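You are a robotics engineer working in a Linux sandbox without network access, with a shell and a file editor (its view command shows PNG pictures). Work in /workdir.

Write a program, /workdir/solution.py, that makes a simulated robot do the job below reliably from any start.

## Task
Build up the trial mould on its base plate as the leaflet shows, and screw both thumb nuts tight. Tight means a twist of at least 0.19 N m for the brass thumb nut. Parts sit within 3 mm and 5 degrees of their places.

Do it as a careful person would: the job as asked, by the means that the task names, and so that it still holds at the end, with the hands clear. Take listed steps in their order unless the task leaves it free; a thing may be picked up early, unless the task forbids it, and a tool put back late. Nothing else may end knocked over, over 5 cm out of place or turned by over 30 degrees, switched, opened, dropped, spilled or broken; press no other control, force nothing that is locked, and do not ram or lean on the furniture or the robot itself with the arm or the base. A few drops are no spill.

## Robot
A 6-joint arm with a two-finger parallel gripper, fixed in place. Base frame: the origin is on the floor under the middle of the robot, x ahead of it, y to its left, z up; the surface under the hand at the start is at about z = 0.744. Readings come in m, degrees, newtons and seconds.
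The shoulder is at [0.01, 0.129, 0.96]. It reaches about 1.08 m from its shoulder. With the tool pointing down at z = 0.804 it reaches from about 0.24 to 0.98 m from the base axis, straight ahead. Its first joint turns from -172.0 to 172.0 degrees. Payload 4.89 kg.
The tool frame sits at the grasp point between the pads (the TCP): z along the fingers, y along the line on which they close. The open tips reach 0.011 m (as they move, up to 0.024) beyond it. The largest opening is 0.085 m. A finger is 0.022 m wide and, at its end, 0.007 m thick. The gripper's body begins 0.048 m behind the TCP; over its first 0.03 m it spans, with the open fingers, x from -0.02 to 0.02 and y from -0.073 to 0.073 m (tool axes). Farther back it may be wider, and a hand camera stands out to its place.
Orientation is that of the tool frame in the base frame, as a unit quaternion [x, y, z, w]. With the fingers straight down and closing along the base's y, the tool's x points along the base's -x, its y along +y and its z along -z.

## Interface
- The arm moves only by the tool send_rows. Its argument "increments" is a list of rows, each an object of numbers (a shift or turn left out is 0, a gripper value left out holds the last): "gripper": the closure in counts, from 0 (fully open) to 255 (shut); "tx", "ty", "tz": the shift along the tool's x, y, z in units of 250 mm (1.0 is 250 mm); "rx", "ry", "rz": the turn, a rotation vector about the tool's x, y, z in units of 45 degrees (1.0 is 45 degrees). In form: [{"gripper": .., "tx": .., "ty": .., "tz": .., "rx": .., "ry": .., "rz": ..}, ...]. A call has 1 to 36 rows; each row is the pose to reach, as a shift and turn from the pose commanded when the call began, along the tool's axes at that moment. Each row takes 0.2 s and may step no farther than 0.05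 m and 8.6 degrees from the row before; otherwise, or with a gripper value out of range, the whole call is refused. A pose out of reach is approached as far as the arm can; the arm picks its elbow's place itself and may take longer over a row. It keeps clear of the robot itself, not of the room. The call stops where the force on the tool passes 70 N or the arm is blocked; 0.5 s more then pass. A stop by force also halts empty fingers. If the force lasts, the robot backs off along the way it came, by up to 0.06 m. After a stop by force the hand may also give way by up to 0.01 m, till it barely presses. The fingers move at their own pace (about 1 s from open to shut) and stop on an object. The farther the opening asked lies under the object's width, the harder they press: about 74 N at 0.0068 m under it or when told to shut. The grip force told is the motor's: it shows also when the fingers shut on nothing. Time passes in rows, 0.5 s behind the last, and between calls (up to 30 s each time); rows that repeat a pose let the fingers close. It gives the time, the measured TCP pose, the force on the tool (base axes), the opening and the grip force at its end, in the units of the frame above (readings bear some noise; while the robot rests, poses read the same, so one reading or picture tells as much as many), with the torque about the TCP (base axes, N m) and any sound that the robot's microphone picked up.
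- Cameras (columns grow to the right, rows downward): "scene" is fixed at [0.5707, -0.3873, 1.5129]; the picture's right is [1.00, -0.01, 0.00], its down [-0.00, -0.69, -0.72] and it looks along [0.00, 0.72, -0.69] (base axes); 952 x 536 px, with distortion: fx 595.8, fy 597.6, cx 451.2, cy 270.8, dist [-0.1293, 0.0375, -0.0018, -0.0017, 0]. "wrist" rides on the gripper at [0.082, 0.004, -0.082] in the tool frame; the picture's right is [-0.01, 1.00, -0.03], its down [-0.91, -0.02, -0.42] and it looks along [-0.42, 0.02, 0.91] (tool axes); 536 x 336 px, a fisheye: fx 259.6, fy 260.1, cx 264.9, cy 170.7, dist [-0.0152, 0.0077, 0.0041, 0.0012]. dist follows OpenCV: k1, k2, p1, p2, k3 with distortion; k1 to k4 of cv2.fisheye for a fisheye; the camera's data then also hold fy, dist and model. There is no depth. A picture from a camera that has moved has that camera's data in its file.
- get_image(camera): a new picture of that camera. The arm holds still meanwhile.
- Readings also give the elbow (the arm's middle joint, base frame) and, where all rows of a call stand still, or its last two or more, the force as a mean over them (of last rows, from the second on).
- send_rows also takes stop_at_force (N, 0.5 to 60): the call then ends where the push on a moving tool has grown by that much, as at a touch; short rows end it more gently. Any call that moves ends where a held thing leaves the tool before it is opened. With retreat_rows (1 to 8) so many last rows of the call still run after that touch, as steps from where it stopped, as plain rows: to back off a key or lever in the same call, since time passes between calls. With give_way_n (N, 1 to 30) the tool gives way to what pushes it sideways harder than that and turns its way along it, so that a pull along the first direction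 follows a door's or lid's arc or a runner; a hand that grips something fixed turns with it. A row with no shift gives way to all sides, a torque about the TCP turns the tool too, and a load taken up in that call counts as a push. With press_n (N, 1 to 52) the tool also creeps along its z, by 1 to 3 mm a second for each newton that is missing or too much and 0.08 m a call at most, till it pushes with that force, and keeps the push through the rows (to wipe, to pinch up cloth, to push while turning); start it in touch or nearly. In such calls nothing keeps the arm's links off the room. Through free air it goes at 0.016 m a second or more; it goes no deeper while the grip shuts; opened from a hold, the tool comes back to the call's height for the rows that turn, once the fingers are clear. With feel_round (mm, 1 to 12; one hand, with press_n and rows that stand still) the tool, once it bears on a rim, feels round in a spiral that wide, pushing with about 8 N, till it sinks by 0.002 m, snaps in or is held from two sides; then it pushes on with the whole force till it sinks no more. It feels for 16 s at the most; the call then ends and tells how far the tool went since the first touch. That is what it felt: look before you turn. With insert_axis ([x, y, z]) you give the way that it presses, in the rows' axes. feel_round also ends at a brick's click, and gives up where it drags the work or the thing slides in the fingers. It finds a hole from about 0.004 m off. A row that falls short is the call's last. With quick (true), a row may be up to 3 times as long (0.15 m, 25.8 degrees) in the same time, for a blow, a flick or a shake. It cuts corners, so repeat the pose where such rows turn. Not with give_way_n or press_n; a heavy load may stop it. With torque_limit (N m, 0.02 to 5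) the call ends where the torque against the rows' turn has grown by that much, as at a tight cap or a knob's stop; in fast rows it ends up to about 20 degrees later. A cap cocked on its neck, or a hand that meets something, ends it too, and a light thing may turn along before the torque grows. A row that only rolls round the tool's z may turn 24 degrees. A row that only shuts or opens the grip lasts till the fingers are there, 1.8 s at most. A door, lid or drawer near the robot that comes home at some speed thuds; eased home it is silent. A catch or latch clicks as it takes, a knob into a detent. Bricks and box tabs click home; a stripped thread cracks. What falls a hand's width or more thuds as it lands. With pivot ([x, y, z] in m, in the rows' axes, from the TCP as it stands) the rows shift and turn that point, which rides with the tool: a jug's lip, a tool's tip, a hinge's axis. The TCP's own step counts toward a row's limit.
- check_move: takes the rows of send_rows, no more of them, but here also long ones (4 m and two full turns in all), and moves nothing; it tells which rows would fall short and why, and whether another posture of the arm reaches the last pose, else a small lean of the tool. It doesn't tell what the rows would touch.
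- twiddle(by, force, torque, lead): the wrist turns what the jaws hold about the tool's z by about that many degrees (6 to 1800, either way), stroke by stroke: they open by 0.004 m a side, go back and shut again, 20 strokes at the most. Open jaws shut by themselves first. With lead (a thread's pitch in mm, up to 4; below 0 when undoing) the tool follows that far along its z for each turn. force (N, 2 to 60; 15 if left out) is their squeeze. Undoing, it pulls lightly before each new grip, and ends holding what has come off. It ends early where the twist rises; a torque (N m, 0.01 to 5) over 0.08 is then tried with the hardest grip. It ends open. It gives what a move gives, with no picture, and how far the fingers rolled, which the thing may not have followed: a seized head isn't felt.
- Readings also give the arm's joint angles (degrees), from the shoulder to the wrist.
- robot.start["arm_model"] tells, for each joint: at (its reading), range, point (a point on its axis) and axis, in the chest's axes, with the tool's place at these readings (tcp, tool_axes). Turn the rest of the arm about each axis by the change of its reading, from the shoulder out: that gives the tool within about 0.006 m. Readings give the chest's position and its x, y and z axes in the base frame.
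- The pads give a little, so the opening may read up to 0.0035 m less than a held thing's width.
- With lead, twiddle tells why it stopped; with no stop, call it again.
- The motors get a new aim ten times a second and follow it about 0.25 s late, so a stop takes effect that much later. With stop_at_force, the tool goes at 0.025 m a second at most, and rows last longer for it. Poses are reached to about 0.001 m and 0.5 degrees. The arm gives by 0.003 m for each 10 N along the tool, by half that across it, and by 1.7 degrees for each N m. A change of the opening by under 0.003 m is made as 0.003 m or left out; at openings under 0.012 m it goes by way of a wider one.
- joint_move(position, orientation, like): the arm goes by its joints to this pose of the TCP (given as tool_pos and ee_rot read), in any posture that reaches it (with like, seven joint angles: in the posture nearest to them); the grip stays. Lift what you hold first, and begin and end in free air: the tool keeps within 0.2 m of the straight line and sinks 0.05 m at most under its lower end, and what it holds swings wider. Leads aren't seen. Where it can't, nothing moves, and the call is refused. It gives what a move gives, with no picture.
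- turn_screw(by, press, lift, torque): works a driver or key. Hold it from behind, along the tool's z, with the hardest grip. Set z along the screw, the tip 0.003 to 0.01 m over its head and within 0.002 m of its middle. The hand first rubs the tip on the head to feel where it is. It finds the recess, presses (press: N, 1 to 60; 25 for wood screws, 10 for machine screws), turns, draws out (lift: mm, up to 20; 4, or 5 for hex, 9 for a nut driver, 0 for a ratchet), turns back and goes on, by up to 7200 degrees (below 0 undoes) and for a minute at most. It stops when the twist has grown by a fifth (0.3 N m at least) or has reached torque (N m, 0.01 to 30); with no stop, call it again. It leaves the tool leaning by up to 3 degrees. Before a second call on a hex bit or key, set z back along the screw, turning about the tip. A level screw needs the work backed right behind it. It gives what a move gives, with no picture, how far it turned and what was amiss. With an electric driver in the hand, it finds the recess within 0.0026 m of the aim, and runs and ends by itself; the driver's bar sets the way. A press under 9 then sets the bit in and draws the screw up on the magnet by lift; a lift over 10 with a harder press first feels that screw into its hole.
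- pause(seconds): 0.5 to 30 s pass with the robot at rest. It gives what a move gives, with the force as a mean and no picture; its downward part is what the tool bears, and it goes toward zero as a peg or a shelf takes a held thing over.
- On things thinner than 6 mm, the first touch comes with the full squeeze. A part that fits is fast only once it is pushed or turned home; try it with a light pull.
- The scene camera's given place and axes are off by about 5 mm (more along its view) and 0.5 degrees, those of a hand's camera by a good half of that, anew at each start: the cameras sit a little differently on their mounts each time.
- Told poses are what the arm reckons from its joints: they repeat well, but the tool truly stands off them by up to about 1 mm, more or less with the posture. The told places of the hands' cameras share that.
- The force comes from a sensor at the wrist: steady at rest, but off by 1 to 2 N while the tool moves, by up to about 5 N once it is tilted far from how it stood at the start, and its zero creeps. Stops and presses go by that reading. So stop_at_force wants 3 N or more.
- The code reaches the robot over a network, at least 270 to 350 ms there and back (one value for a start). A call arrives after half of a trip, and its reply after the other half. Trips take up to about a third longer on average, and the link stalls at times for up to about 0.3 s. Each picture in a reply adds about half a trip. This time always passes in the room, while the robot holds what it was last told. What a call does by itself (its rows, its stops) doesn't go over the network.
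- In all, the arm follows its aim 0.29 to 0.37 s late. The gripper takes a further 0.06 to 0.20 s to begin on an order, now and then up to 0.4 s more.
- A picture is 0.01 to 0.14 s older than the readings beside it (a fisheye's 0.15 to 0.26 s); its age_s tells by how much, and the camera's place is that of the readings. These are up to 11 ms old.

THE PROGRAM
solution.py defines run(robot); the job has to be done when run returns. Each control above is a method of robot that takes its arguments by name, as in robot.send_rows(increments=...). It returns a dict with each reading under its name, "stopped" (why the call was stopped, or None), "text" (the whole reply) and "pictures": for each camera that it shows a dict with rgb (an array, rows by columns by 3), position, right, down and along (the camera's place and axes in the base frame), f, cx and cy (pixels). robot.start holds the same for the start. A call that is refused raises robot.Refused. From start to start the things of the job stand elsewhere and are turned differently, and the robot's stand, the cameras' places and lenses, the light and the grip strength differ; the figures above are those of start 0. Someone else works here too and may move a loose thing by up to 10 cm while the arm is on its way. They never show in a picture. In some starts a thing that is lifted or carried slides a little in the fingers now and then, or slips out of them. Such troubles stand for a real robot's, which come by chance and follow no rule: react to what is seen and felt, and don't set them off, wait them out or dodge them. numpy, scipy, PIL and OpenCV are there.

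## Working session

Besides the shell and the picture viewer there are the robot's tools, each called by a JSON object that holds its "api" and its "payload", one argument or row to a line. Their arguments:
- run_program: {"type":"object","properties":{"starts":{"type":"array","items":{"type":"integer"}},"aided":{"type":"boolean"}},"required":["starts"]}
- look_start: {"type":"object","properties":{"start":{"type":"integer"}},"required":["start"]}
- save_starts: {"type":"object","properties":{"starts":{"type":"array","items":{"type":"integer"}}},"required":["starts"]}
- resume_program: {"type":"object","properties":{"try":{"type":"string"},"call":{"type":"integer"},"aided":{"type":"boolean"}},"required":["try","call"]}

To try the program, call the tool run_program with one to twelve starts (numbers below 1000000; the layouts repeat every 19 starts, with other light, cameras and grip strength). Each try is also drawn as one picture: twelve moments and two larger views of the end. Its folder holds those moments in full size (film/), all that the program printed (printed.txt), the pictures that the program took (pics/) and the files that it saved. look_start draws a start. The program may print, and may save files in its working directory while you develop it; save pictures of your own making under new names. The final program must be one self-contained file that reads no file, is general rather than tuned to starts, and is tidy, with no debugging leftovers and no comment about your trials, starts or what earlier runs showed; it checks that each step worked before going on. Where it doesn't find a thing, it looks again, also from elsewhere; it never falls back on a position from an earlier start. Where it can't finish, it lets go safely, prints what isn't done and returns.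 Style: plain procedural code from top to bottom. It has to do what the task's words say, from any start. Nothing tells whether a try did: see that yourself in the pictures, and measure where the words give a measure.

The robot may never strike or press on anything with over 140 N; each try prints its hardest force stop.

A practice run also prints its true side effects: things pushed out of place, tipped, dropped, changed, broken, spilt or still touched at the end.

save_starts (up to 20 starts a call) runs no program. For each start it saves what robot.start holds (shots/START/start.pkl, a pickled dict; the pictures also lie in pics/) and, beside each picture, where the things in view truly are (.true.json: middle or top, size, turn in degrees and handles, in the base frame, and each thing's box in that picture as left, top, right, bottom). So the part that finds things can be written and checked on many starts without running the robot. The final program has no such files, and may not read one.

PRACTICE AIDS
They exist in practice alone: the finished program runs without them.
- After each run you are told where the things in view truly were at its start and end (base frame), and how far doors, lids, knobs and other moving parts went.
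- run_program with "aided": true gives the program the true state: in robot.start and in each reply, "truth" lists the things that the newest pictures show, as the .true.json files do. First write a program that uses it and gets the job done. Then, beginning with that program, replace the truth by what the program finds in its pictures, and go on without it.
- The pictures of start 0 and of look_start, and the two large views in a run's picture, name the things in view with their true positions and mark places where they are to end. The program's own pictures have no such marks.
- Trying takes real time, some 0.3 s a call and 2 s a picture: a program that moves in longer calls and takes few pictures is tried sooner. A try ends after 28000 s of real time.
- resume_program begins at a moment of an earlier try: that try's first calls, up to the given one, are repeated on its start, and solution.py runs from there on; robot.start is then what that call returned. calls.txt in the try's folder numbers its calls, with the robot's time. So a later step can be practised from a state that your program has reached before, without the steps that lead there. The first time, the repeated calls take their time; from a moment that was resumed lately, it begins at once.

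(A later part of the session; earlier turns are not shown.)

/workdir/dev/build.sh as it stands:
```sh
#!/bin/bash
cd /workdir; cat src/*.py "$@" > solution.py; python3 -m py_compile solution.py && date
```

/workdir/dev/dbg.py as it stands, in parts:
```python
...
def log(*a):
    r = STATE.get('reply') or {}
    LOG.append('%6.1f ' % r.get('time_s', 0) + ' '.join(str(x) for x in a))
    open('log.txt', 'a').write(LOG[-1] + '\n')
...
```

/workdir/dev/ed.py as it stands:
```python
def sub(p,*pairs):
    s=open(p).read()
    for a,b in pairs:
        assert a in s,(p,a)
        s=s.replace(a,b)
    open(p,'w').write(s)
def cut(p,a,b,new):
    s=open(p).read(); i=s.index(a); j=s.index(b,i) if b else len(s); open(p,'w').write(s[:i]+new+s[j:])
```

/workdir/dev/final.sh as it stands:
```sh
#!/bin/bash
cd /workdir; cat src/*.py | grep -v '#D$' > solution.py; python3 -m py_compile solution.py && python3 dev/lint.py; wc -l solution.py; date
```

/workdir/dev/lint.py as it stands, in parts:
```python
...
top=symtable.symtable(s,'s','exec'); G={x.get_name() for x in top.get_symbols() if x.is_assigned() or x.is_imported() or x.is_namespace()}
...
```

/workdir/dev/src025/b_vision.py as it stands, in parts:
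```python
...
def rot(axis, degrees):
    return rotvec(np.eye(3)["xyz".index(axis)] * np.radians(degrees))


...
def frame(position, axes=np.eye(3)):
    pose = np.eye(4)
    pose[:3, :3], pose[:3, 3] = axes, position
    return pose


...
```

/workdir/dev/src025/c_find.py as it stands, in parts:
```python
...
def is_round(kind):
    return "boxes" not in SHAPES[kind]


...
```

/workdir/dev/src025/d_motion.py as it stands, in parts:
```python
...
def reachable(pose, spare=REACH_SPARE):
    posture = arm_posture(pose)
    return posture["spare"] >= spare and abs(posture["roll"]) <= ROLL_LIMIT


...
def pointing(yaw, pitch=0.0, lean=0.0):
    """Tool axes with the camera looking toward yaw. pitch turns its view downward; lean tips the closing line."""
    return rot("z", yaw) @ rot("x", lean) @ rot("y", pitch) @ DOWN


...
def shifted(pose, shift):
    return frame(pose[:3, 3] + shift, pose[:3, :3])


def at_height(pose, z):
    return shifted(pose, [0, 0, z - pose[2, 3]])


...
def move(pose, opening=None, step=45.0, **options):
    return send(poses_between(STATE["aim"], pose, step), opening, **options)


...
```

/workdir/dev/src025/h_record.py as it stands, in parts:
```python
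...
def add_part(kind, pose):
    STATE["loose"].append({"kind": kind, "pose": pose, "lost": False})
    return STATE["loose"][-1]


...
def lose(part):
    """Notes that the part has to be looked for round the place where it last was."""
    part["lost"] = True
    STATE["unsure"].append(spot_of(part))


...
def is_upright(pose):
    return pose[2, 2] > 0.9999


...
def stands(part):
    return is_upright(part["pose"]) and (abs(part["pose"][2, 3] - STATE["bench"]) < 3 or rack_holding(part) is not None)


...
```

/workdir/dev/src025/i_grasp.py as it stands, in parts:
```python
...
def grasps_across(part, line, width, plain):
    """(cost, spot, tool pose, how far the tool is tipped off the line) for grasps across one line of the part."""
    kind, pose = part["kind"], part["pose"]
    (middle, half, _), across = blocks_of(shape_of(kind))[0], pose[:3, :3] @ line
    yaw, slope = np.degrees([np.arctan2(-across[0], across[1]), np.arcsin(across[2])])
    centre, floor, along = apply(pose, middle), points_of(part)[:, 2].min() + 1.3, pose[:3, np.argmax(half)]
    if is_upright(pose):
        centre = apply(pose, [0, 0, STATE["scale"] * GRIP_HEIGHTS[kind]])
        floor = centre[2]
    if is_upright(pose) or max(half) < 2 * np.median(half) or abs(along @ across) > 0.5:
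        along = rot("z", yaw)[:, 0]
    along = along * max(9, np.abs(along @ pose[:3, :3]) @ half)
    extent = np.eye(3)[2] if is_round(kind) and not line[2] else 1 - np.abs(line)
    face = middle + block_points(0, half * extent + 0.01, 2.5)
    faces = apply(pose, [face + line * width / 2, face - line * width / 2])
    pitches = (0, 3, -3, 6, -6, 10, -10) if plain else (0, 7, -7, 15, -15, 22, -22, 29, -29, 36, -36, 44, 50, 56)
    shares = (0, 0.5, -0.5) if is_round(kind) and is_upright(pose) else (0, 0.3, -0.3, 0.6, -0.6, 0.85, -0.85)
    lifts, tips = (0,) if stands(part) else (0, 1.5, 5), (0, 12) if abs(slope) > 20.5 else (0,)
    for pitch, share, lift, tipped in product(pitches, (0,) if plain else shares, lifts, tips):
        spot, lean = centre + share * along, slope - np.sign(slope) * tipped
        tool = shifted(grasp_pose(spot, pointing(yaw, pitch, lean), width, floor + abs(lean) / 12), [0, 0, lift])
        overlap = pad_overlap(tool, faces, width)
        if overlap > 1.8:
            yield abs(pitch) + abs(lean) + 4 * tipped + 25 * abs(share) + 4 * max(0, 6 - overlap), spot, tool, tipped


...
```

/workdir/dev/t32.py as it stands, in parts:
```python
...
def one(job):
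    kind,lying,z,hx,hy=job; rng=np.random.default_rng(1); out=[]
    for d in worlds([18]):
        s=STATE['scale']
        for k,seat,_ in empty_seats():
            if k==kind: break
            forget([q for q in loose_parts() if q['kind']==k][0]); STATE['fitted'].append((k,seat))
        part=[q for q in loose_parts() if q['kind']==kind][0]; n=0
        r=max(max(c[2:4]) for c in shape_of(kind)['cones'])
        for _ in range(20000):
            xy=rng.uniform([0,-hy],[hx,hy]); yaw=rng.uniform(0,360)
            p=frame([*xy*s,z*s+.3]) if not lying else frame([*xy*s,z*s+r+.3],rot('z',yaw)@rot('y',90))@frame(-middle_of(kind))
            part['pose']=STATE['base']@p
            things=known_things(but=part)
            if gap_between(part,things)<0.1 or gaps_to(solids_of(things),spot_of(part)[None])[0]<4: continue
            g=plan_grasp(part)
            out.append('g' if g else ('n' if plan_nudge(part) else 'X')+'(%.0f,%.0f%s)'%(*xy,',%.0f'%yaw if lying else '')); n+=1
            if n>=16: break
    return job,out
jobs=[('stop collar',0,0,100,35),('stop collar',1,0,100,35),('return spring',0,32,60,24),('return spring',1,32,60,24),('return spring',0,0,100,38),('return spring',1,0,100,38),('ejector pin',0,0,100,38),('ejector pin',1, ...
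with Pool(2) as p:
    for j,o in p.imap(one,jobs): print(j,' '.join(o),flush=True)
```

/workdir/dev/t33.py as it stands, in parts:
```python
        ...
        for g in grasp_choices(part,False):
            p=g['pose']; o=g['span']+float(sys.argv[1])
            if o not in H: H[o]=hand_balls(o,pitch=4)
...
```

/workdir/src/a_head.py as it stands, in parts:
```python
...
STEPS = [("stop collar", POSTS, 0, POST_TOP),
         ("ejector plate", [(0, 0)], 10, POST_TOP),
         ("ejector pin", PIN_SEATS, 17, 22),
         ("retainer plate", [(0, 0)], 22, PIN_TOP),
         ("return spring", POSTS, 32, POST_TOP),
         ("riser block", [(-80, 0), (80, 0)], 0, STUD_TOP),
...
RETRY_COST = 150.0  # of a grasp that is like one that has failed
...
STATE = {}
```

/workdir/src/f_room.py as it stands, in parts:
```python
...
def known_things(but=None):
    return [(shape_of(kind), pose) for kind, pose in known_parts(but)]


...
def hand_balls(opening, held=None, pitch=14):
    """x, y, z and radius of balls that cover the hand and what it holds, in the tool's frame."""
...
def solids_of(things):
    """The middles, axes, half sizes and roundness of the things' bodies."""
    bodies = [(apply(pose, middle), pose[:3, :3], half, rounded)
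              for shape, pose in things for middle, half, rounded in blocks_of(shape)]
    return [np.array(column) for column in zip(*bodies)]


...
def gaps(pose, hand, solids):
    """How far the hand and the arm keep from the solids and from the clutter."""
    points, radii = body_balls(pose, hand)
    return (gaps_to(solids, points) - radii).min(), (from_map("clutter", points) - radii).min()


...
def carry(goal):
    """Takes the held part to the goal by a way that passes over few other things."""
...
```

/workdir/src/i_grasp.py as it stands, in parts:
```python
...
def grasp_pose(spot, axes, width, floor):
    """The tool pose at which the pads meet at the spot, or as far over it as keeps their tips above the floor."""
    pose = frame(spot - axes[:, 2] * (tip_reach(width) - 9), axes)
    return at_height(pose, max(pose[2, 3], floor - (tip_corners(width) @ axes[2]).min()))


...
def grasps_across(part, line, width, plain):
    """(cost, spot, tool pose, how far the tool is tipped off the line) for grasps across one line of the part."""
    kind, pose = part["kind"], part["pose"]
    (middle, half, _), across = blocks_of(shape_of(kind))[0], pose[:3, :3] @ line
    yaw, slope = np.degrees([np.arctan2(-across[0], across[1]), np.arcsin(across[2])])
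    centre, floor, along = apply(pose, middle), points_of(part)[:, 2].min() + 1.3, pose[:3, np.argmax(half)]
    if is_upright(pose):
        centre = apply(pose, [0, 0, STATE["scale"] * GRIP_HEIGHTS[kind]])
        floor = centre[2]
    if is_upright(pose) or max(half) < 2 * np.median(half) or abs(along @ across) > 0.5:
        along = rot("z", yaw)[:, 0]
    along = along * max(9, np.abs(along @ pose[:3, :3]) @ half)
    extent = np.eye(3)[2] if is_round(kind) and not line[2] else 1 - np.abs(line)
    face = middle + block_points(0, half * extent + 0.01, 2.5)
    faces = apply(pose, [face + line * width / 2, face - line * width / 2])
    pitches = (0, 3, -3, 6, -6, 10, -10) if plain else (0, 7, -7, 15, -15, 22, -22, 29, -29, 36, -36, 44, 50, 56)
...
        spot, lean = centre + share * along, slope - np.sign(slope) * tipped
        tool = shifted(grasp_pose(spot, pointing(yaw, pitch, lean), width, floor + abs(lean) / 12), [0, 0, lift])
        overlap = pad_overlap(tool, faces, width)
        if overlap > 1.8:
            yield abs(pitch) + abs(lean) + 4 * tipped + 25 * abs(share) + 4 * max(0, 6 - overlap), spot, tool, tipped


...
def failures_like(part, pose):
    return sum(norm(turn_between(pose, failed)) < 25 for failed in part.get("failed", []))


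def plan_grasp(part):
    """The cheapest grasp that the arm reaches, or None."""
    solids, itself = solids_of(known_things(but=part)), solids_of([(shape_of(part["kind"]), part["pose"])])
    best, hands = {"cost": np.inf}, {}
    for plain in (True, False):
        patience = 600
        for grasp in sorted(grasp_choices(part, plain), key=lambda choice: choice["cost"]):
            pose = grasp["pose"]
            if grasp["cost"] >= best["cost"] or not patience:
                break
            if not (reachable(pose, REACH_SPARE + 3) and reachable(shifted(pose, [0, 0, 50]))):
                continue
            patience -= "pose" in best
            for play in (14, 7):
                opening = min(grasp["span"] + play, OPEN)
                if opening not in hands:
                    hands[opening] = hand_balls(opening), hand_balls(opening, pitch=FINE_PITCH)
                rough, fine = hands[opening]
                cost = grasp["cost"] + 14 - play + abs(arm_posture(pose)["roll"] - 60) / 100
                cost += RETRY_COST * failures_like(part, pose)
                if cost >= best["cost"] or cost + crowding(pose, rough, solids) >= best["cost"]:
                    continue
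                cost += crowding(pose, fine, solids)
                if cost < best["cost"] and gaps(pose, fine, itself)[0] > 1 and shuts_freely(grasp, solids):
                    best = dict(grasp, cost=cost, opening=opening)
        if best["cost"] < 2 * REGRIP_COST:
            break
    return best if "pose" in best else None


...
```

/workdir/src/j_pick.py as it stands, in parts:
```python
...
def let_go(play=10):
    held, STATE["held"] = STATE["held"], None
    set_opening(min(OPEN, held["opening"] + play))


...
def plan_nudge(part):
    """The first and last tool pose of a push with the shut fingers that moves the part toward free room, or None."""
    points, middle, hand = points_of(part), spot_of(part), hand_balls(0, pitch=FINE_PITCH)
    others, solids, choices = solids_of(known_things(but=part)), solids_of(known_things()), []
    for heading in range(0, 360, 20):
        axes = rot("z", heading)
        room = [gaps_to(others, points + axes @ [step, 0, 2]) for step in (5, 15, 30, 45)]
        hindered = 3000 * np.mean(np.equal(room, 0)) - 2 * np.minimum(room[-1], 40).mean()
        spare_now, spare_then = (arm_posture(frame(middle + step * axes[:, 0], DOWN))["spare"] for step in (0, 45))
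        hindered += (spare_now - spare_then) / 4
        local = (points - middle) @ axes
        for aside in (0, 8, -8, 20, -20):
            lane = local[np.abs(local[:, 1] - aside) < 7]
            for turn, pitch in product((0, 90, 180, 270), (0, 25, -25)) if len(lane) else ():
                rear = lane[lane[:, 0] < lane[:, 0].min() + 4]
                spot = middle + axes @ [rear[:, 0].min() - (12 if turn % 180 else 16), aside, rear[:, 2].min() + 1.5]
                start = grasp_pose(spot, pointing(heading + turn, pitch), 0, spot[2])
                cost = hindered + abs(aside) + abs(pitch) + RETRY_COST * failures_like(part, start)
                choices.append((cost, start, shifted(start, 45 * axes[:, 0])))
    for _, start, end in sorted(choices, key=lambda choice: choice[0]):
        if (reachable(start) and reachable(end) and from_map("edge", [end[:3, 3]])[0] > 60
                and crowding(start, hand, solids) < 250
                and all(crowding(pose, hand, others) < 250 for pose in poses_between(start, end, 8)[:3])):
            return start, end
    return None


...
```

View /workdir/v/fing.png

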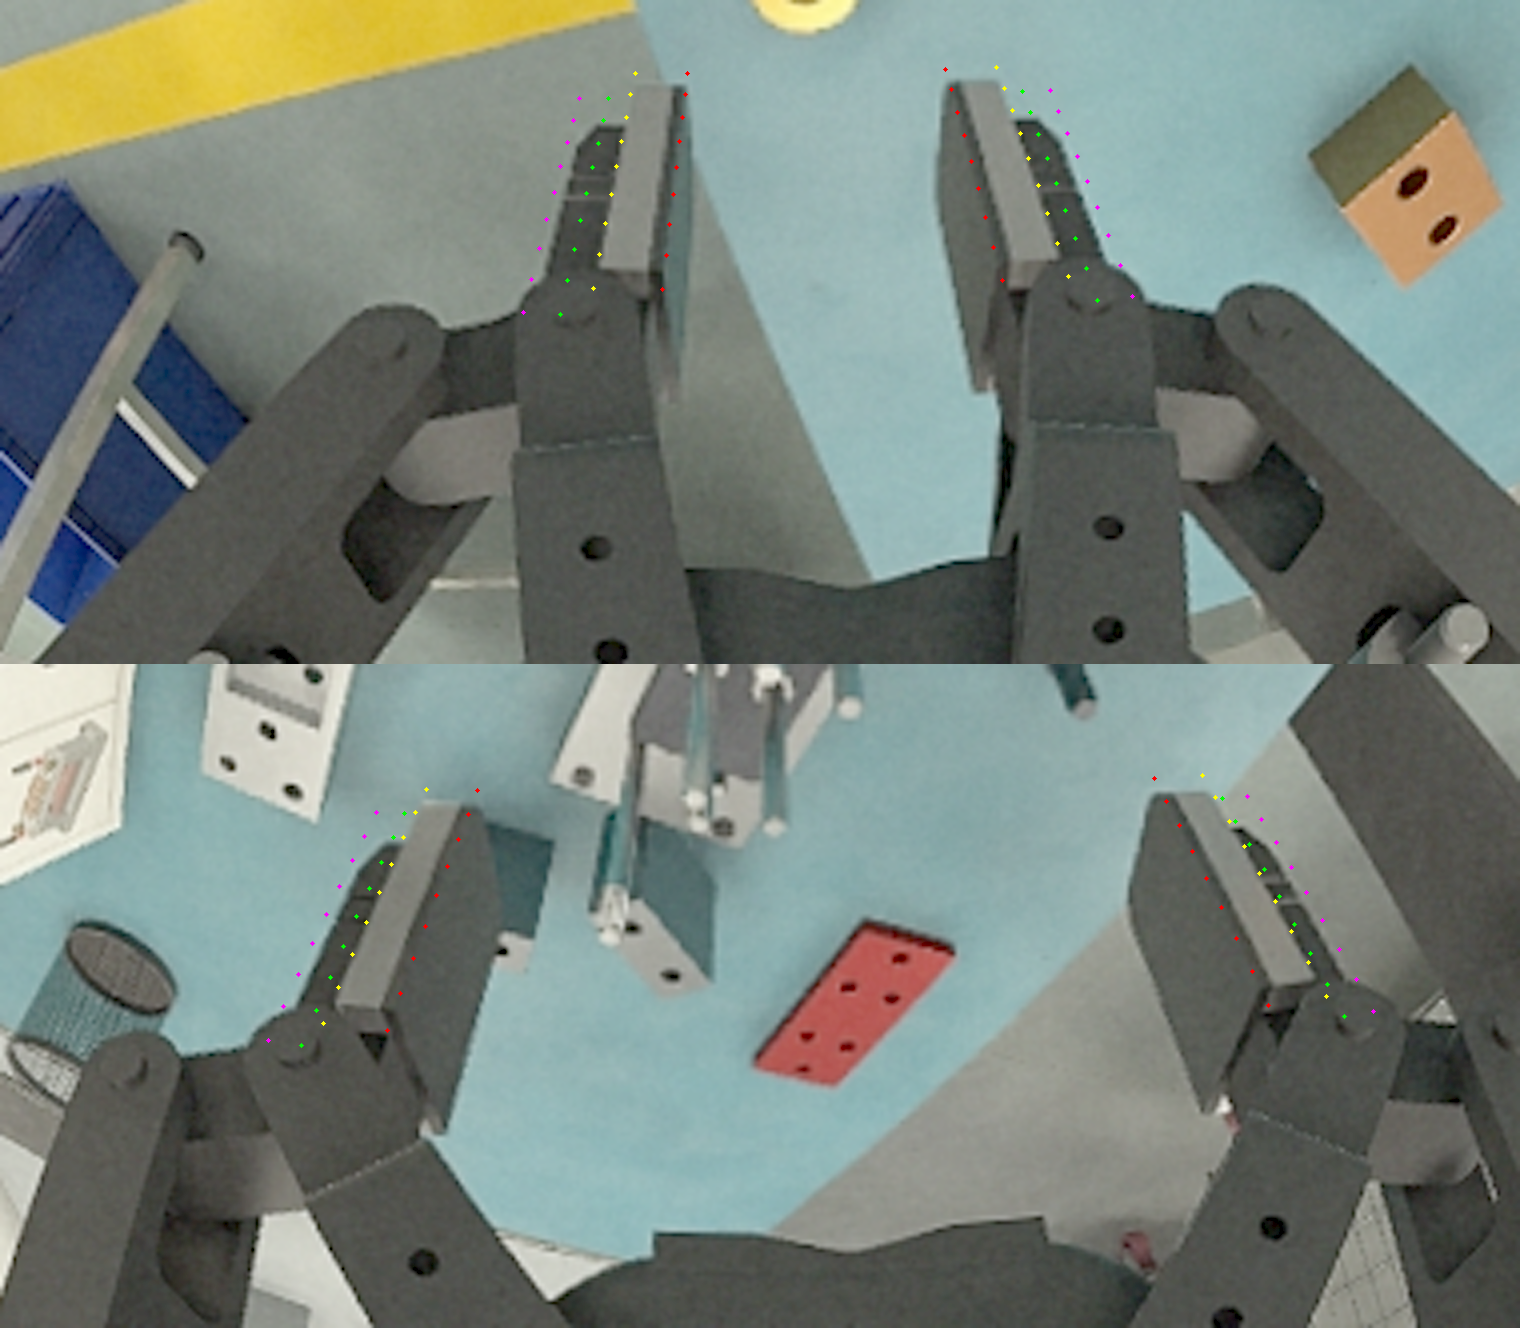

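```bash
cd /workdir; python3 - <<'E'
exec(open('dev/ed.py').read())
sub('src/i_grasp.py',
('''    shares = (0, 0.5, -0.5) if is_round(kind) and is_upright(pose) else (0, 0.3, -0.3, 0.6, -0.6, 0.85, -0.85)
    lifts, tips = (0,) if stands(part) else (0, 1.5, 5), (0, 12) if abs(slope) > 20.5 else (0,)
    for pitch, share, lift, tipped in product(pitches, (0,) if plain else shares, lifts, tips):
''','''    shares = (0,) if plain else (0, 0.3, -0.3, 0.6, -0.6, 0.85, -0.85)
    lifts, tips = (0,) if stands(part) else (0, 1.5, 5, 12), (0, 12) if abs(slope) > 20.5 else (0,)
    for pitch, share, lift, tipped in product(pitches, shares, lifts, tips):
'''))
sub('dev/t33.py',("o=g['span']+7","o=g['span']+float(sys.argv[1])"))
E
export OMP_NUM_THREADS=1 OPENBLAS_NUM_THREADS=1; (python3 dev/t33.py 7 > /tmp/a7 &  python3 dev/t33.py 4 > /tmp/a4; wait); cat /tmp/a7 /tmp/a4
```

```text
0.9908021390793095
(50, -21) {'tips': 9775, 'fingers': 13, 'reach': 870, 'body': 12, 'ok': 4}
(47, -15) {'tips': 9754, 'fingers': 45, 'body': 24, 'reach': 851}
(58, -17) {'body': 113, 'tips': 9297, 'fingers': 325, 'shut': 8, 'ok': 29, 'reach': 902}
(2, 1) {'tips': 8641, 'reach': 1085, 'body': 206, 'ok': 58, 'fingers': 684}
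(36, -12) {'tips': 9827, 'fingers': 10, 'reach': 837}
(77, 2) {'tips': 9658, 'fingers': 8, 'reach': 1008}
0.9908021390793095
(50, -21) {'tips': 9689, 'fingers': 64, 'reach': 870, 'body': 33, 'ok': 18}
(47, -15) {'tips': 9657, 'fingers': 126, 'body': 40, 'reach': 851}
(58, -17) {'tips': 9463, 'fingers': 214, 'ok': 29, 'body': 66, 'reach': 902}
(2, 1) {'tips': 8638, 'reach': 1085, 'body': 206, 'ok': 54, 'fingers': 691}
(36, -12) {'tips': 9820, 'fingers': 17, 'reach': 837}
(77, 2) {'tips': 9658, 'fingers': 8, 'reach': 1008}
```

```bash
cd /workdir; python3 - <<'E'
exec(open('dev/ed.py').read())
sub('src/i_grasp.py',
('''    shares = (0,) if plain else (0, 0.3, -0.3, 0.6, -0.6, 0.85, -0.85)
    lifts, tips = (0,) if stands(part) else (0, 1.5, 5, 12), (0, 12) if abs(slope) > 20.5 else (0,)
    for pitch, share, lift, tipped in product(pitches, shares, lifts, tips):
''','''    shares, lifts, tips = (0, 0.3, -0.3, 0.6, -0.6, 0.85, -0.85), (0, 1.5, 5), (0, 12) if abs(slope) > 20.5 else (0,)
    if is_round(kind) and is_upright(pose):
        shares, lifts = (0, 0.5, -0.5, 0.9, -0.9, 1.2, -1.2), (0, 1.5, 5, 11)
    for pitch, share, lift, tipped in product(pitches, (0,) if plain else shares, (0,) if stands(part) else lifts, tips):
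'''))
E
export OMP_NUM_THREADS=1 OPENBLAS_NUM_THREADS=1; (python3 dev/t33.py 7 > /tmp/a7 &  python3 dev/t33.py 4 > /tmp/a4; wait); cat /tmp/a7 /tmp/a4
```

```text
0.9908021390793095
(50, -21) {'tips': 6769, 'fingers': 45, 'reach': 648, 'body': 26, 'ok': 20}
(47, -15) {'tips': 6744, 'fingers': 98, 'body': 24, 'reach': 642}
(58, -17) {'body': 67, 'tips': 6432, 'fingers': 293, 'shut': 12, 'ok': 28, 'reach': 676}
(2, 1) {'tips': 6032, 'body': 134, 'ok': 18, 'fingers': 470, 'reach': 854}
(36, -12) {'tips': 6795, 'fingers': 49, 'body': 12, 'reach': 652}
(77, 2) {'tips': 6750, 'fingers': 7, 'reach': 751}
0.9908021390793095
(50, -21) {'tips': 6692, 'fingers': 92, 'reach': 648, 'body': 32, 'ok': 44}
(47, -15) {'tips': 6655, 'fingers': 153, 'body': 46, 'reach': 642, 'ok': 12}
(58, -17) {'tips': 6532, 'fingers': 237, 'ok': 28, 'reach': 676, 'body': 35}
(2, 1) {'tips': 5994, 'body': 158, 'ok': 18, 'fingers': 484, 'reach': 854}
(36, -12) {'tips': 6784, 'fingers': 54, 'body': 18, 'reach': 652}
(77, 2) {'tips': 6750, 'fingers': 7, 'reach': 751}
```

```bash
cd /workdir; python3 - <<'E'
exec(open('dev/ed.py').read())
sub('src/i_grasp.py',
('''            for play in (14, 7):
''','''            for play, for_play in ((14, 0), (7, 7), (4, 100)):
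'''),
('''grasp["cost"] + 14 - play + abs''','''grasp["cost"] + for_play + abs'''),
('''    for pitch, share, lift, tipped in product(pitches, (0,) if plain else shares, (0,) if stands(part) else lifts, tips):
''','''    shares, lifts = (0,) if plain else shares, (0,) if stands(part) else lifts
    for pitch, share, lift, tipped in product(pitches, shares, lifts, tips):
'''))
sub('src/j_pick.py',
('''            for turn, pitch in product((0, 90, 180, 270), (0, 25, -25)) if len(lane) else ():
                rear = lane[lane[:, 0] < lane[:, 0].min() + 4]
                spot = middle + axes @ [rear[:, 0].min() - (12 if turn % 180 else 16), aside, rear[:, 2].min() + 1.5]
                start = grasp_pose(spot, pointing(heading + turn, pitch), 0, spot[2])
                cost = hindered + abs(aside) + abs(pitch) + RETRY_COST * failures_like(part, start)
''','''            for turn, pitch, high in product((0, 90, 180, 270), (0, 25, -25, 45), (0, 1)) if len(lane) else ():
                rear = lane[lane[:, 0] < lane[:, 0].min() + 4]
                height = max(rear[:, 2].min() + 1.5, rear[:, 2].max() - 8 if high else -np.inf)
                spot = middle + axes @ [rear[:, 0].min() - (12 if turn % 180 else 16), aside, height]
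                start = grasp_pose(spot, pointing(heading + turn, pitch), 0, spot[2])
                cost = hindered + abs(aside) + abs(pitch) + 60 * high + RETRY_COST * failures_like(part, start)
'''))
sub('dev/t32.py',("with Pool(2)","jobs=[j for j in jobs if len(sys.argv)<2 or sys.argv[1] in j[0]+str(j[1])]\nwith Pool(2)"),
("            g=plan_grasp(part)\n","            t=time.process_time(); g=plan_grasp(part); T.append(time.process_time()-t)\n"),
("out=[]\n","out=[]; T=[]\n"),("return job,out","return job,out+['max %.0fs'%max(T)]"))
E
export OMP_NUM_THREADS=1 OPENBLAS_NUM_THREADS=1; timeout 550 python3 dev/t32.py spring0
```

```text
('return spring', 0, 32, 60, 24) g g g g X(36,-12) X(31,1) g g g g g g g g g g max 10s
('return spring', 0, 0, 100, 38) g g g g g g g g n(77,2) g g g g X(75,-4) g g max 12s
```

```bash
cd /workdir; cat > dev/inject2.py <<'E'

_fit_held = fit_held
INJ = {'rng': None, 'count': {}}
SPOTS = {'stop collar': ([(60, -12), (63, -14), (66, -4), (58, -16), (67, 4)], 0, 2),
         'return spring': ([(50, -20), (47, -15), (58, -17), (2, 1), (4, 7), (43, 17), (9, 15)], 32, 3)}
def fit_held(seat, entry):
    """dev only: leaves the part at a tight spot on the mould"""
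    if INJ['rng'] is None: INJ['rng'] = np.random.default_rng(int(STATE['bench'] * 1000))
    held = STATE['held']; kind = held['kind']
    if kind not in SPOTS or INJ['count'].get(kind, 0) >= SPOTS[kind][2]: return _fit_held(seat, entry)
    INJ['count'][kind] = INJ['count'].get(kind, 0) + 1
    spots, z, _ = SPOTS[kind]; xy = spots[INJ['rng'].integers(len(spots))]
    hand, solids, best = hand_balls(held['opening'] + 8, pitch=4), solids_of(known_things()), None
    for yaw in range(0, 360, 10):
        pose = STATE['base'] @ frame(STATE['scale'] * np.array([*xy, 112.]), rot('z', yaw)) @ inv(held['pose']); top = pose
        if not reachable(pose): continue
        while pose[2, 3] - top[2, 3] > (z - 109) * STATE['scale'] and gaps(shifted(pose, [0, 0, -2]), hand, solids)[0] > 2: pose = shifted(pose, [0, 0, -2])
        if best is None or pose[2, 3] < best[1][2, 3]: best = top, pose
    carry(best[0])
    if not STATE['held']: return
    move(best[1], step=5, stop_at_force=5)
    log('INJECTED', kind, xy, (inv(STATE['base']) @ STATE['pose'] @ held['pose'])[:3, 3])
    let_go(6); move(best[0], step=10)
    lose(add_part(kind, at_height(STATE['pose'] @ held['pose'], STATE['bench'])))
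del STEPS[5:]
E
export OMP_NUM_THREADS=1 OPENBLAS_NUM_THREADS=1; python3 dev/t31.py; dev/build.sh dev/dbg.py dev/inject2.py
```

```text
2 retainer plate cost 0->0 regrip False->False rise+5 0.0s 0.0s
4 stop collar cost 42->79 regrip False->False rise+0 0.3s 0.3s
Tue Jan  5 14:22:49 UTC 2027
```

{"api": "run_program", "payload": {
  "starts": [208,203,209,211,202,206]
}}

```text
start 208: the program ran to its end; ended at 3396 s after 1408 calls; force stops 0; side effects: none; picture: runs/026_start208/film.png
truly, at the start (base frame, m): black ejector plate middle [0.309, 0.839, 0.746], turned -107.0 degrees; red retainer plate middle [0.252, 0.695, 0.745], turned 155.0 degrees; silver core plate middle [0.257, 0.543, 0.75], turned -43.0 degrees; ejector pin middle [0.679, 0.512, 0.787], turned -66.0 degrees; ejector pin middle [0.702, 0.487, 0.787], turned 47.0 degrees; ejector pin middle [0.725, 0.462, 0.787], turned -136.0 degrees; ejector pin middle [0.748, 0.438, 0.787], turned -153.0 degrees; brass stop collar middle [0.704, 0.268, 0.745], turned -112.0 degrees; blue return spring middle [0.553, 0.4, 0.753], turned -105.0 degrees; grey riser block middle [0.522, 0.701, 0.769], turned -120.0 degrees; copper core insert middle [0.439, 0.459, 0.75], turned -149.0 degrees; black leader pin middle [0.578, 0.312, 0.764], turned 153.0 degrees; brass stop collar middle [0.574, 0.245, 0.745], turned -100.0 degrees; blue return spring middle [0.532, 0.293, 0.753], turned -52.0 degrees; grey riser block middle [0.624, 0.599, 0.769], turned 179.0 degrees; copper core insert middle [0.597, 0.443, 0.75], turned 152.0 degrees
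truly, at the end (base frame, m): black ejector plate middle [0.473, 0.584, 0.771], turned 140.0 degrees; red retainer plate middle [0.474, 0.583, 0.782], turned 140.0 degrees; silver core plate middle [0.249, 0.535, 0.75], turned -51.0 degrees; ejector pin middle [0.498, 0.578, 0.808], turned -1.0 degrees; ejector pin middle [0.464, 0.607, 0.808], turned -51.0 degrees; ejector pin middle [0.449, 0.589, 0.808], turned -5.0 degrees; ejector pin middle [0.483, 0.56, 0.808], turned 23.0 degrees; blue return spring middle [0.513, 0.551, 0.8], turned 156.0 degrees; grey riser block middle [0.522, 0.701, 0.769], turned -120.0 degrees; copper core insert middle [0.439, 0.459, 0.75], turned -149.0 degrees; black leader pin middle [0.578, 0.312, 0.764], turned 153.0 degrees; blue return spring middle [0.434, 0.617, 0.8], turned -161.0 degrees; grey riser block middle [0.624, 0.599, 0.769], turned 179.0 degrees; copper core insert middle [0.597, 0.443, 0.75], turned 152.0 degrees; black leader pin middle [0.662, 0.418, 0.764], turned 154.0 degrees; brass thumb nut middle [0.709, 0.389, 0.748], turned -59.0 degrees

start 203: the program ran to its end; ended at 2238 s after 1011 calls; force stops 4, the hardest at 106 N; side effects: none; picture: runs/026_start203/film.png
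truly, at the start (base frame, m): black ejector plate middle [0.676, 0.64, 0.744], turned -87.0 degrees; red retainer plate middle [0.498, 0.673, 0.743], turned -32.0 degrees; silver core plate middle [0.377, 0.518, 0.748], turned 99.0 degrees; ejector pin middle [0.735, 0.333, 0.783], turned 141.0 degrees; ejector pin middle [0.759, 0.312, 0.783], turned 155.0 degrees; ejector pin middle [0.783, 0.291, 0.783], turned -122.0 degrees; ejector pin middle [0.807, 0.27, 0.783], turned -138.0 degrees; brass stop collar middle [0.927, 0.311, 0.743], turned -66.0 degrees; blue return spring middle [0.853, 0.158, 0.75], turned -52.0 degrees; grey riser block middle [0.77, 0.535, 0.766], turned 108.0 degrees; copper core insert middle [0.569, 0.367, 0.748], turned 67.0 degrees; black leader pin middle [0.734, 0.486, 0.761], turned -147.0 degrees; brass stop collar middle [0.66, 0.513, 0.743], turned -85.0 degrees; blue return spring middle [0.978, 0.189, 0.75], turned -59.0 degrees; grey riser block middle [0.657, 0.246, 0.766], turned 92.0 degrees; copper core insert middle [0.731, 0.227, 0.748], turned -57.0 degrees
truly, at the end (base frame, m): black ejector plate middle [0.631, 0.447, 0.768], turned 134.0 degrees; red retainer plate middle [0.631, 0.447, 0.779], turned -46.0 degrees; silver core plate middle [0.377, 0.518, 0.748], turned 99.0 degrees; ejector pin middle [0.624, 0.47, 0.803], turned 76.0 degrees; ejector pin middle [0.654, 0.439, 0.803], turned 100.0 degrees; ejector pin middle [0.638, 0.424, 0.803], turned 52.0 degrees; ejector pin middle [0.608, 0.454, 0.803], turned -92.0 degrees; blue return spring middle [0.597, 0.482, 0.796], turned 81.0 degrees; grey riser block middle [0.77, 0.535, 0.766], turned 108.0 degrees; copper core insert middle [0.569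, 0.367, 0.748], turned 67.0 degrees; black leader pin middle [0.734, 0.486, 0.761], turned -147.0 degrees; blue return spring middle [0.665, 0.411, 0.796], turned 96.0 degrees; grey riser block middle [0.657, 0.246, 0.766], turned 92.0 degrees; copper core insert middle [0.731, 0.227, 0.748], turned -57.0 degrees; black leader pin middle [0.614, 0.192, 0.761], turned 24.0 degrees; brass thumb nut middle [0.426, 0.37, 0.746], turned 103.0 degrees

start 209: the program ran to its end; ended at 1529 s after 693 calls; force stops 0; side effects: none; picture: runs/026_start209/film.png
truly, at the start (base frame, m): black ejector plate middle [0.362, 0.584, 0.75], turned -37.0 degrees; red retainer plate middle [0.447, 0.707, 0.749], turned 40.0 degrees; silver core plate middle [0.313, 0.488, 0.755], turned 132.0 degrees; ejector pin middle [0.736, 0.281, 0.793], turned 93.0 degrees; ejector pin middle [0.766, 0.263, 0.793], turned 162.0 degrees; ejector pin middle [0.796, 0.245, 0.793], turned 74.0 degrees; ejector pin middle [0.826, 0.227, 0.793], turned 97.0 degrees; brass stop collar middle [0.751, 0.012, 0.749], turned 4.0 degrees; blue return spring middle [0.677, 0.478, 0.758], turned 135.0 degrees; grey riser block middle [0.529, 0.632, 0.775], turned 171.0 degrees; copper core insert middle [0.908, 0.113, 0.755], turned -110.0 degrees; black leader pin middle [0.888, 0.296, 0.769], turned 161.0 degrees; brass stop collar middle [0.646, 0.259, 0.749], turned -18.0 degrees; blue return spring middle [0.495, 0.223, 0.758], turned -99.0 degrees; grey riser block middle [0.52, 0.302, 0.775], turned 56.0 degrees; copper core insert middle [0.706, 0.144, 0.755], turned 73.0 degrees
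truly, at the end (base frame, m): black ejector plate middle [0.556, 0.395, 0.777], turned 134.0 degrees; red retainer plate middle [0.556, 0.395, 0.789], turned -46.0 degrees; silver core plate middle [0.313, 0.488, 0.755], turned 132.0 degrees; ejector pin middle [0.548, 0.42, 0.816], turned 7.0 degrees; ejector pin middle [0.581, 0.386, 0.816], turned 106.0 degrees; ejector pin middle [0.563, 0.369, 0.816], turned -122.0 degrees; ejector pin middle [0.53, 0.404, 0.816], turned 141.0 degrees; blue return spring middle [0.519, 0.434, 0.807], turned 51.0 degrees; grey riser block middle [0.529, 0.632, 0.775], turned 171.0 degrees; copper core insert middle [0.908, 0.113, 0.755], turned -110.0 degrees; black leader pin middle [0.888, 0.296, 0.769], turned 161.0 degrees; blue return spring middle [0.593, 0.357, 0.807], turned 5.0 degrees; grey riser block middle [0.52, 0.302, 0.775], turned 56.0 degrees; copper core insert middle [0.706, 0.144, 0.755], turned 73.0 degrees; black leader pin middle [0.823, 0.384, 0.769], turned -67.0 degrees; brass thumb nut middle [0.753, 0.188, 0.753], turned 144.0 degrees

start 211: the program ran to its end; ended at 1457 s after 672 calls; force stops 0; side effects: none; picture: runs/026_start211/film.png
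truly, at the start (base frame, m): black ejector plate middle [0.411, 0.757, 0.755], turned 130.0 degrees; red retainer plate middle [0.541, 0.612, 0.754], turned 131.0 degrees; silver core plate middle [0.226, 0.679, 0.759], turned -52.0 degrees; ejector pin middle [0.691, 0.383, 0.796], turned -27.0 degrees; ejector pin middle [0.718, 0.362, 0.796], turned -14.0 degrees; ejector pin middle [0.744, 0.341, 0.796], turned 49.0 degrees; ejector pin middle [0.77, 0.32, 0.796], turned -136.0 degrees; brass stop collar middle [0.73, 0.468, 0.754], turned 95.0 degrees; blue return spring middle [0.617, 0.518, 0.762], turned -13.0 degrees; grey riser block middle [0.594, 0.314, 0.778], turned 114.0 degrees; copper core insert middle [0.524, 0.218, 0.759], turned 28.0 degrees; black leader pin middle [0.657, 0.18, 0.773], turned -65.0 degrees; brass stop collar middle [0.698, 0.483, 0.754], turned -142.0 degrees; blue return spring middle [0.716, 0.288, 0.762], turned -179.0 degrees; grey riser block middle [0.353, 0.507, 0.778], turned -110.0 degrees; copper core insert middle [0.386, 0.4, 0.759], turned 35.0 degrees
truly, at the end (base frame, m): black ejector plate middle [0.532, 0.475, 0.781], turned 132.0 degrees; red retainer plate middle [0.532, 0.475, 0.791], turned 132.0 degrees; silver core plate middle [0.226, 0.679, 0.759], turned -52.0 degrees; ejector pin middle [0.539, 0.45, 0.817], turned 34.0 degrees; ejector pin middle [0.526, 0.499, 0.817], turned 66.0 degrees; ejector pin middle [0.509, 0.484, 0.817], turned 129.0 degrees; ejector pin middle [0.556, 0.465, 0.817], turned 135.0 degrees; blue return spring middle [0.567, 0.437, 0.809], turned -99.0 degrees; grey riser block middle [0.594, 0.314, 0.778], turned 114.0 degrees; copper core insert middle [0.524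, 0.218, 0.759], turned 28.0 degrees; black leader pin middle [0.657, 0.18, 0.773], turned -65.0 degrees; blue return spring middle [0.498, 0.512, 0.809], turned 162.0 degrees; grey riser block middle [0.353, 0.507, 0.778], turned -110.0 degrees; copper core insert middle [0.386, 0.4, 0.759], turned 35.0 degrees; black leader pin middle [0.936, 0.272, 0.773], turned -174.0 degrees; brass thumb nut middle [0.594, 0.132, 0.757], turned 52.0 degrees

start 202: the program ran to its end; ended at 1884 s after 842 calls; force stops 2, the hardest at 92 N; side effects: none; picture: runs/026_start202/film.png
truly, at the start (base frame, m): black ejector plate middle [0.453, 0.78, 0.746], turned -51.0 degrees; red retainer plate middle [0.576, 0.824, 0.745], turned -84.0 degrees; silver core plate middle [0.273, 0.739, 0.75], turned 113.0 degrees; ejector pin middle [0.769, 0.499, 0.786], turned 108.0 degrees; ejector pin middle [0.793, 0.478, 0.786], turned 140.0 degrees; ejector pin middle [0.818, 0.457, 0.786], turned -51.0 degrees; ejector pin middle [0.843, 0.437, 0.786], turned 126.0 degrees; brass stop collar middle [0.506, 0.465, 0.745], turned 71.0 degrees; blue return spring middle [0.697, 0.716, 0.753], turned 66.0 degrees; grey riser block middle [0.711, 0.45, 0.769], turned 18.0 degrees; copper core insert middle [0.833, 0.363, 0.751], turned 60.0 degrees; black leader pin middle [0.643, 0.65, 0.763], turned -177.0 degrees; brass stop collar middle [0.516, 0.5, 0.745], turned 110.0 degrees; blue return spring middle [0.649, 0.244, 0.753], turned -162.0 degrees; grey riser block middle [0.426, 0.52, 0.769], turned -57.0 degrees; copper core insert middle [1.005, 0.39, 0.751], turned 105.0 degrees
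truly, at the end (base frame, m): red retainer plate middle [0.607, 0.574, 0.782], turned -48.0 degrees; silver core plate middle [0.273, 0.739, 0.75], turned 113.0 degrees; ejector pin middle [0.63, 0.565, 0.807], turned 179.0 degrees; ejector pin middle [0.601, 0.597, 0.807], turned -139.0 degrees; ejector pin middle [0.584, 0.582, 0.807], turned 50.0 degrees; ejector pin middle [0.613, 0.549, 0.807], turned -103.0 degrees; blue return spring middle [0.641, 0.536, 0.799], turned 115.0 degrees; grey riser block middle [0.711, 0.45, 0.769], turned 18.0 degrees; copper core insert middle [0.833, 0.363, 0.751], turned 60.0 degrees; black leader pin middle [0.643, 0.65, 0.763], turned -177.0 degrees; blue return spring middle [0.575, 0.61, 0.799], turned -63.0 degrees; grey riser block middle [0.426, 0.52, 0.769], turned -57.0 degrees; copper core insert middle [1.005, 0.39, 0.751], turned 105.0 degrees; black leader pin middle [0.747, 0.348, 0.763], turned 72.0 degrees; brass thumb nut middle [0.606, 0.265, 0.748], turned 98.0 degrees; brass thumb nut middle [0.64, 0.336, 0.748], turned 113.0 degrees

start 206: the program ran to its end; ended at 1572 s after 704 calls; force stops 1, the hardest at 86 N; side effects: none; picture: runs/026_start206/film.png
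truly, at the start (base frame, m): black ejector plate middle [0.314, 0.688, 0.755], turned 122.0 degrees; red retainer plate middle [0.49, 0.716, 0.754], turned 151.0 degrees; silver core plate middle [0.214, 0.645, 0.759], turned -56.0 degrees; ejector pin middle [0.621, 0.311, 0.797], turned -123.0 degrees; ejector pin middle [0.654, 0.3, 0.797], turned -163.0 degrees; ejector pin middle [0.686, 0.289, 0.797], turned -136.0 degrees; ejector pin middle [0.719, 0.278, 0.797], turned -18.0 degrees; brass stop collar middle [0.521, 0.3, 0.754], turned -173.0 degrees; blue return spring middle [0.664, 0.471, 0.762], turned 163.0 degrees; grey riser block middle [0.276, 0.439, 0.779], turned 80.0 degrees; copper core insert middle [0.626, 0.545, 0.76], turned -83.0 degrees; black leader pin middle [0.706, 0.147, 0.773], turned 132.0 degrees; brass stop collar middle [0.86, 0.296, 0.754], turned 72.0 degrees; blue return spring middle [0.427, 0.395, 0.762], turned 107.0 degrees; grey riser block middle [0.562, 0.24, 0.779], turned 82.0 degrees; copper core insert middle [0.565, 0.164, 0.76], turned -166.0 degrees
truly, at the end (base frame, m): black ejector plate middle [0.514, 0.481, 0.781], turned 132.0 degrees; red retainer plate middle [0.514, 0.481, 0.793], turned 132.0 degrees; silver core plate middle [0.214, 0.645, 0.759], turned -56.0 degrees; ejector pin middle [0.521, 0.456, 0.819], turned 12.0 degrees; ejector pin middle [0.49, 0.49, 0.819], turned -102.0 degrees; ejector pin middle [0.539, 0.472, 0.819], turned 135.0 degrees; ejector pin middle [0.508, 0.506, 0.819], turned 72.0 degrees; blue return spring middle [0.479, 0.52, 0.811], turned -101.0 degrees; grey riser block middle [0.276, 0.439, 0.779], turned 80.0 degrees; copper core insert middle [0.626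, 0.545, 0.76], turned -83.0 degrees; black leader pin middle [0.706, 0.147, 0.773], turned 132.0 degrees; blue return spring middle [0.549, 0.442, 0.811], turned 60.0 degrees; grey riser block middle [0.562, 0.24, 0.779], turned 82.0 degrees; copper core insert middle [0.565, 0.164, 0.76], turned -166.0 degrees; black leader pin middle [0.508, 0.356, 0.773], turned 103.0 degrees; brass thumb nut middle [0.694, 0.211, 0.757], turned 133.0 degrees
```

```bash
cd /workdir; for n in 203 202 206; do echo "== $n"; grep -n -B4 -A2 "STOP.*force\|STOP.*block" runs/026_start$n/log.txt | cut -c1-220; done
```

```text
== 203
161- 957.5   in tool [-1.12  0.42 21.27] width 34.8 of 18.3 [ 0.  -4.4  3.4]
162- 959.1 DROPPED stop collar [672.   393.61  22.74] 27.2
163- 959.1 look over [ 62.79  -8.63 -13.98]
164- 960.8    SAYS stops so far: 1, the hardest at 82 N
165: 960.8    STOP stopped in row 2: the force on the tool passed its limit at 82 N (the readings are from after the stop); the commanded pose is now the measured one
166- 962.1    SAYS stops so far: 1, the hardest at 82 N
167- 963.9    SAYS stops so far: 2, the hardest at 97 N
168: 963.9    STOP stopped in row 2: the force on the tool passed its limit at 97 N (the readings are from after the stop); the commanded pose is now the measured one
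169- 965.2    SAYS stops so far: 2, the hardest at 97 N
170- 967.0    SAYS stops so far: 3, the hardest at 106 N
171: 967.0    STOP stopped in row 2: the force on the tool passed its limit at 106 N (the readings are from after the stop); the commanded pose is now the measured one
172- 968.3    SAYS stops so far: 3, the hardest at 106 N
173- 968.3    mend [-3.05 -6.65  2.55] [0.   0.31 1.24]
--
741-1974.6    SAYS stops so far: 3, the hardest at 106 N
742-1974.6 state 25_8
743-1974.6 pick return spring [-18.96   0.     0.  ] cost 0 standing [0.32 0.95 0.  ] open 31
744-1978.7    SAYS stops so far: 4, the hardest at 106 N
745:1978.7    STOP stopped in row 16: the force on the tool passed its limit at 76 N (the readings are from after the stop); the commanded pose is now the measured one
746-1978.7 look over [-185.59   38.48   -2.32]
747-1982.4    SAYS stops so far: 4, the hardest at 106 N
== 202
68- 504.9   stray stop collar score 0.87 weight 71 rival 0 tilt 0 [69.23 -0.27  5.01]
69- 509.5 state 5_0
70- 509.5 pick stop collar [ 7.47 15.    0.  ] cost 185 STRAY [-0.22  0.98  0.  ] open 33
71- 517.5    SAYS stops so far: 1, the hardest at 81 N
72: 517.5    STOP stopped in row 16: the force on the tool passed its limit at 81 N (the readings are from after the stop); the commanded pose is now the measured one
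73- 517.5 look over [69.23 -0.27  5.01]
74- 518.7    SAYS stops so far: 1, the hardest at 81 N
--
187- 750.3    SAYS stops so far: 1, the hardest at 81 N
188- 750.3 state 8_0
189- 750.3 pick stop collar [-96.09  -7.    -0.  ] cost 177 STRAY [ 0.61  0.79 -0.  ] open 33
190- 758.7    SAYS stops so far: 2, the hardest at 92 N
191: 758.7    STOP stopped in row 18: the force on the tool passed its limit at 92 N (the readings are from after the stop); the commanded pose is now the measured one
192- 758.7 look over [ 54.8  -14.73   5.03]
193- 764.7    SAYS stops so far: 2, the hardest at 92 N
== 206
259-1276.1   record return spring 0.70 [-0.03  0.03  0.  ]
260-1277.9 state 17_8
261-1277.9 pick return spring [-7.12  0.    0.  ] cost 0 standing [-0.39  0.92  0.  ] open 32
262-1281.9    SAYS stops so far: 1, the hardest at 86 N
263:1281.9    STOP stopped in row 12: the force on the tool passed its limit at 86 N (the readings are from after the stop); the commanded pose is now the measured one
264-1281.9 look over [-171.22   21.42   -2.11]
265-1285.5    SAYS stops so far: 1, the hardest at 86 N
```

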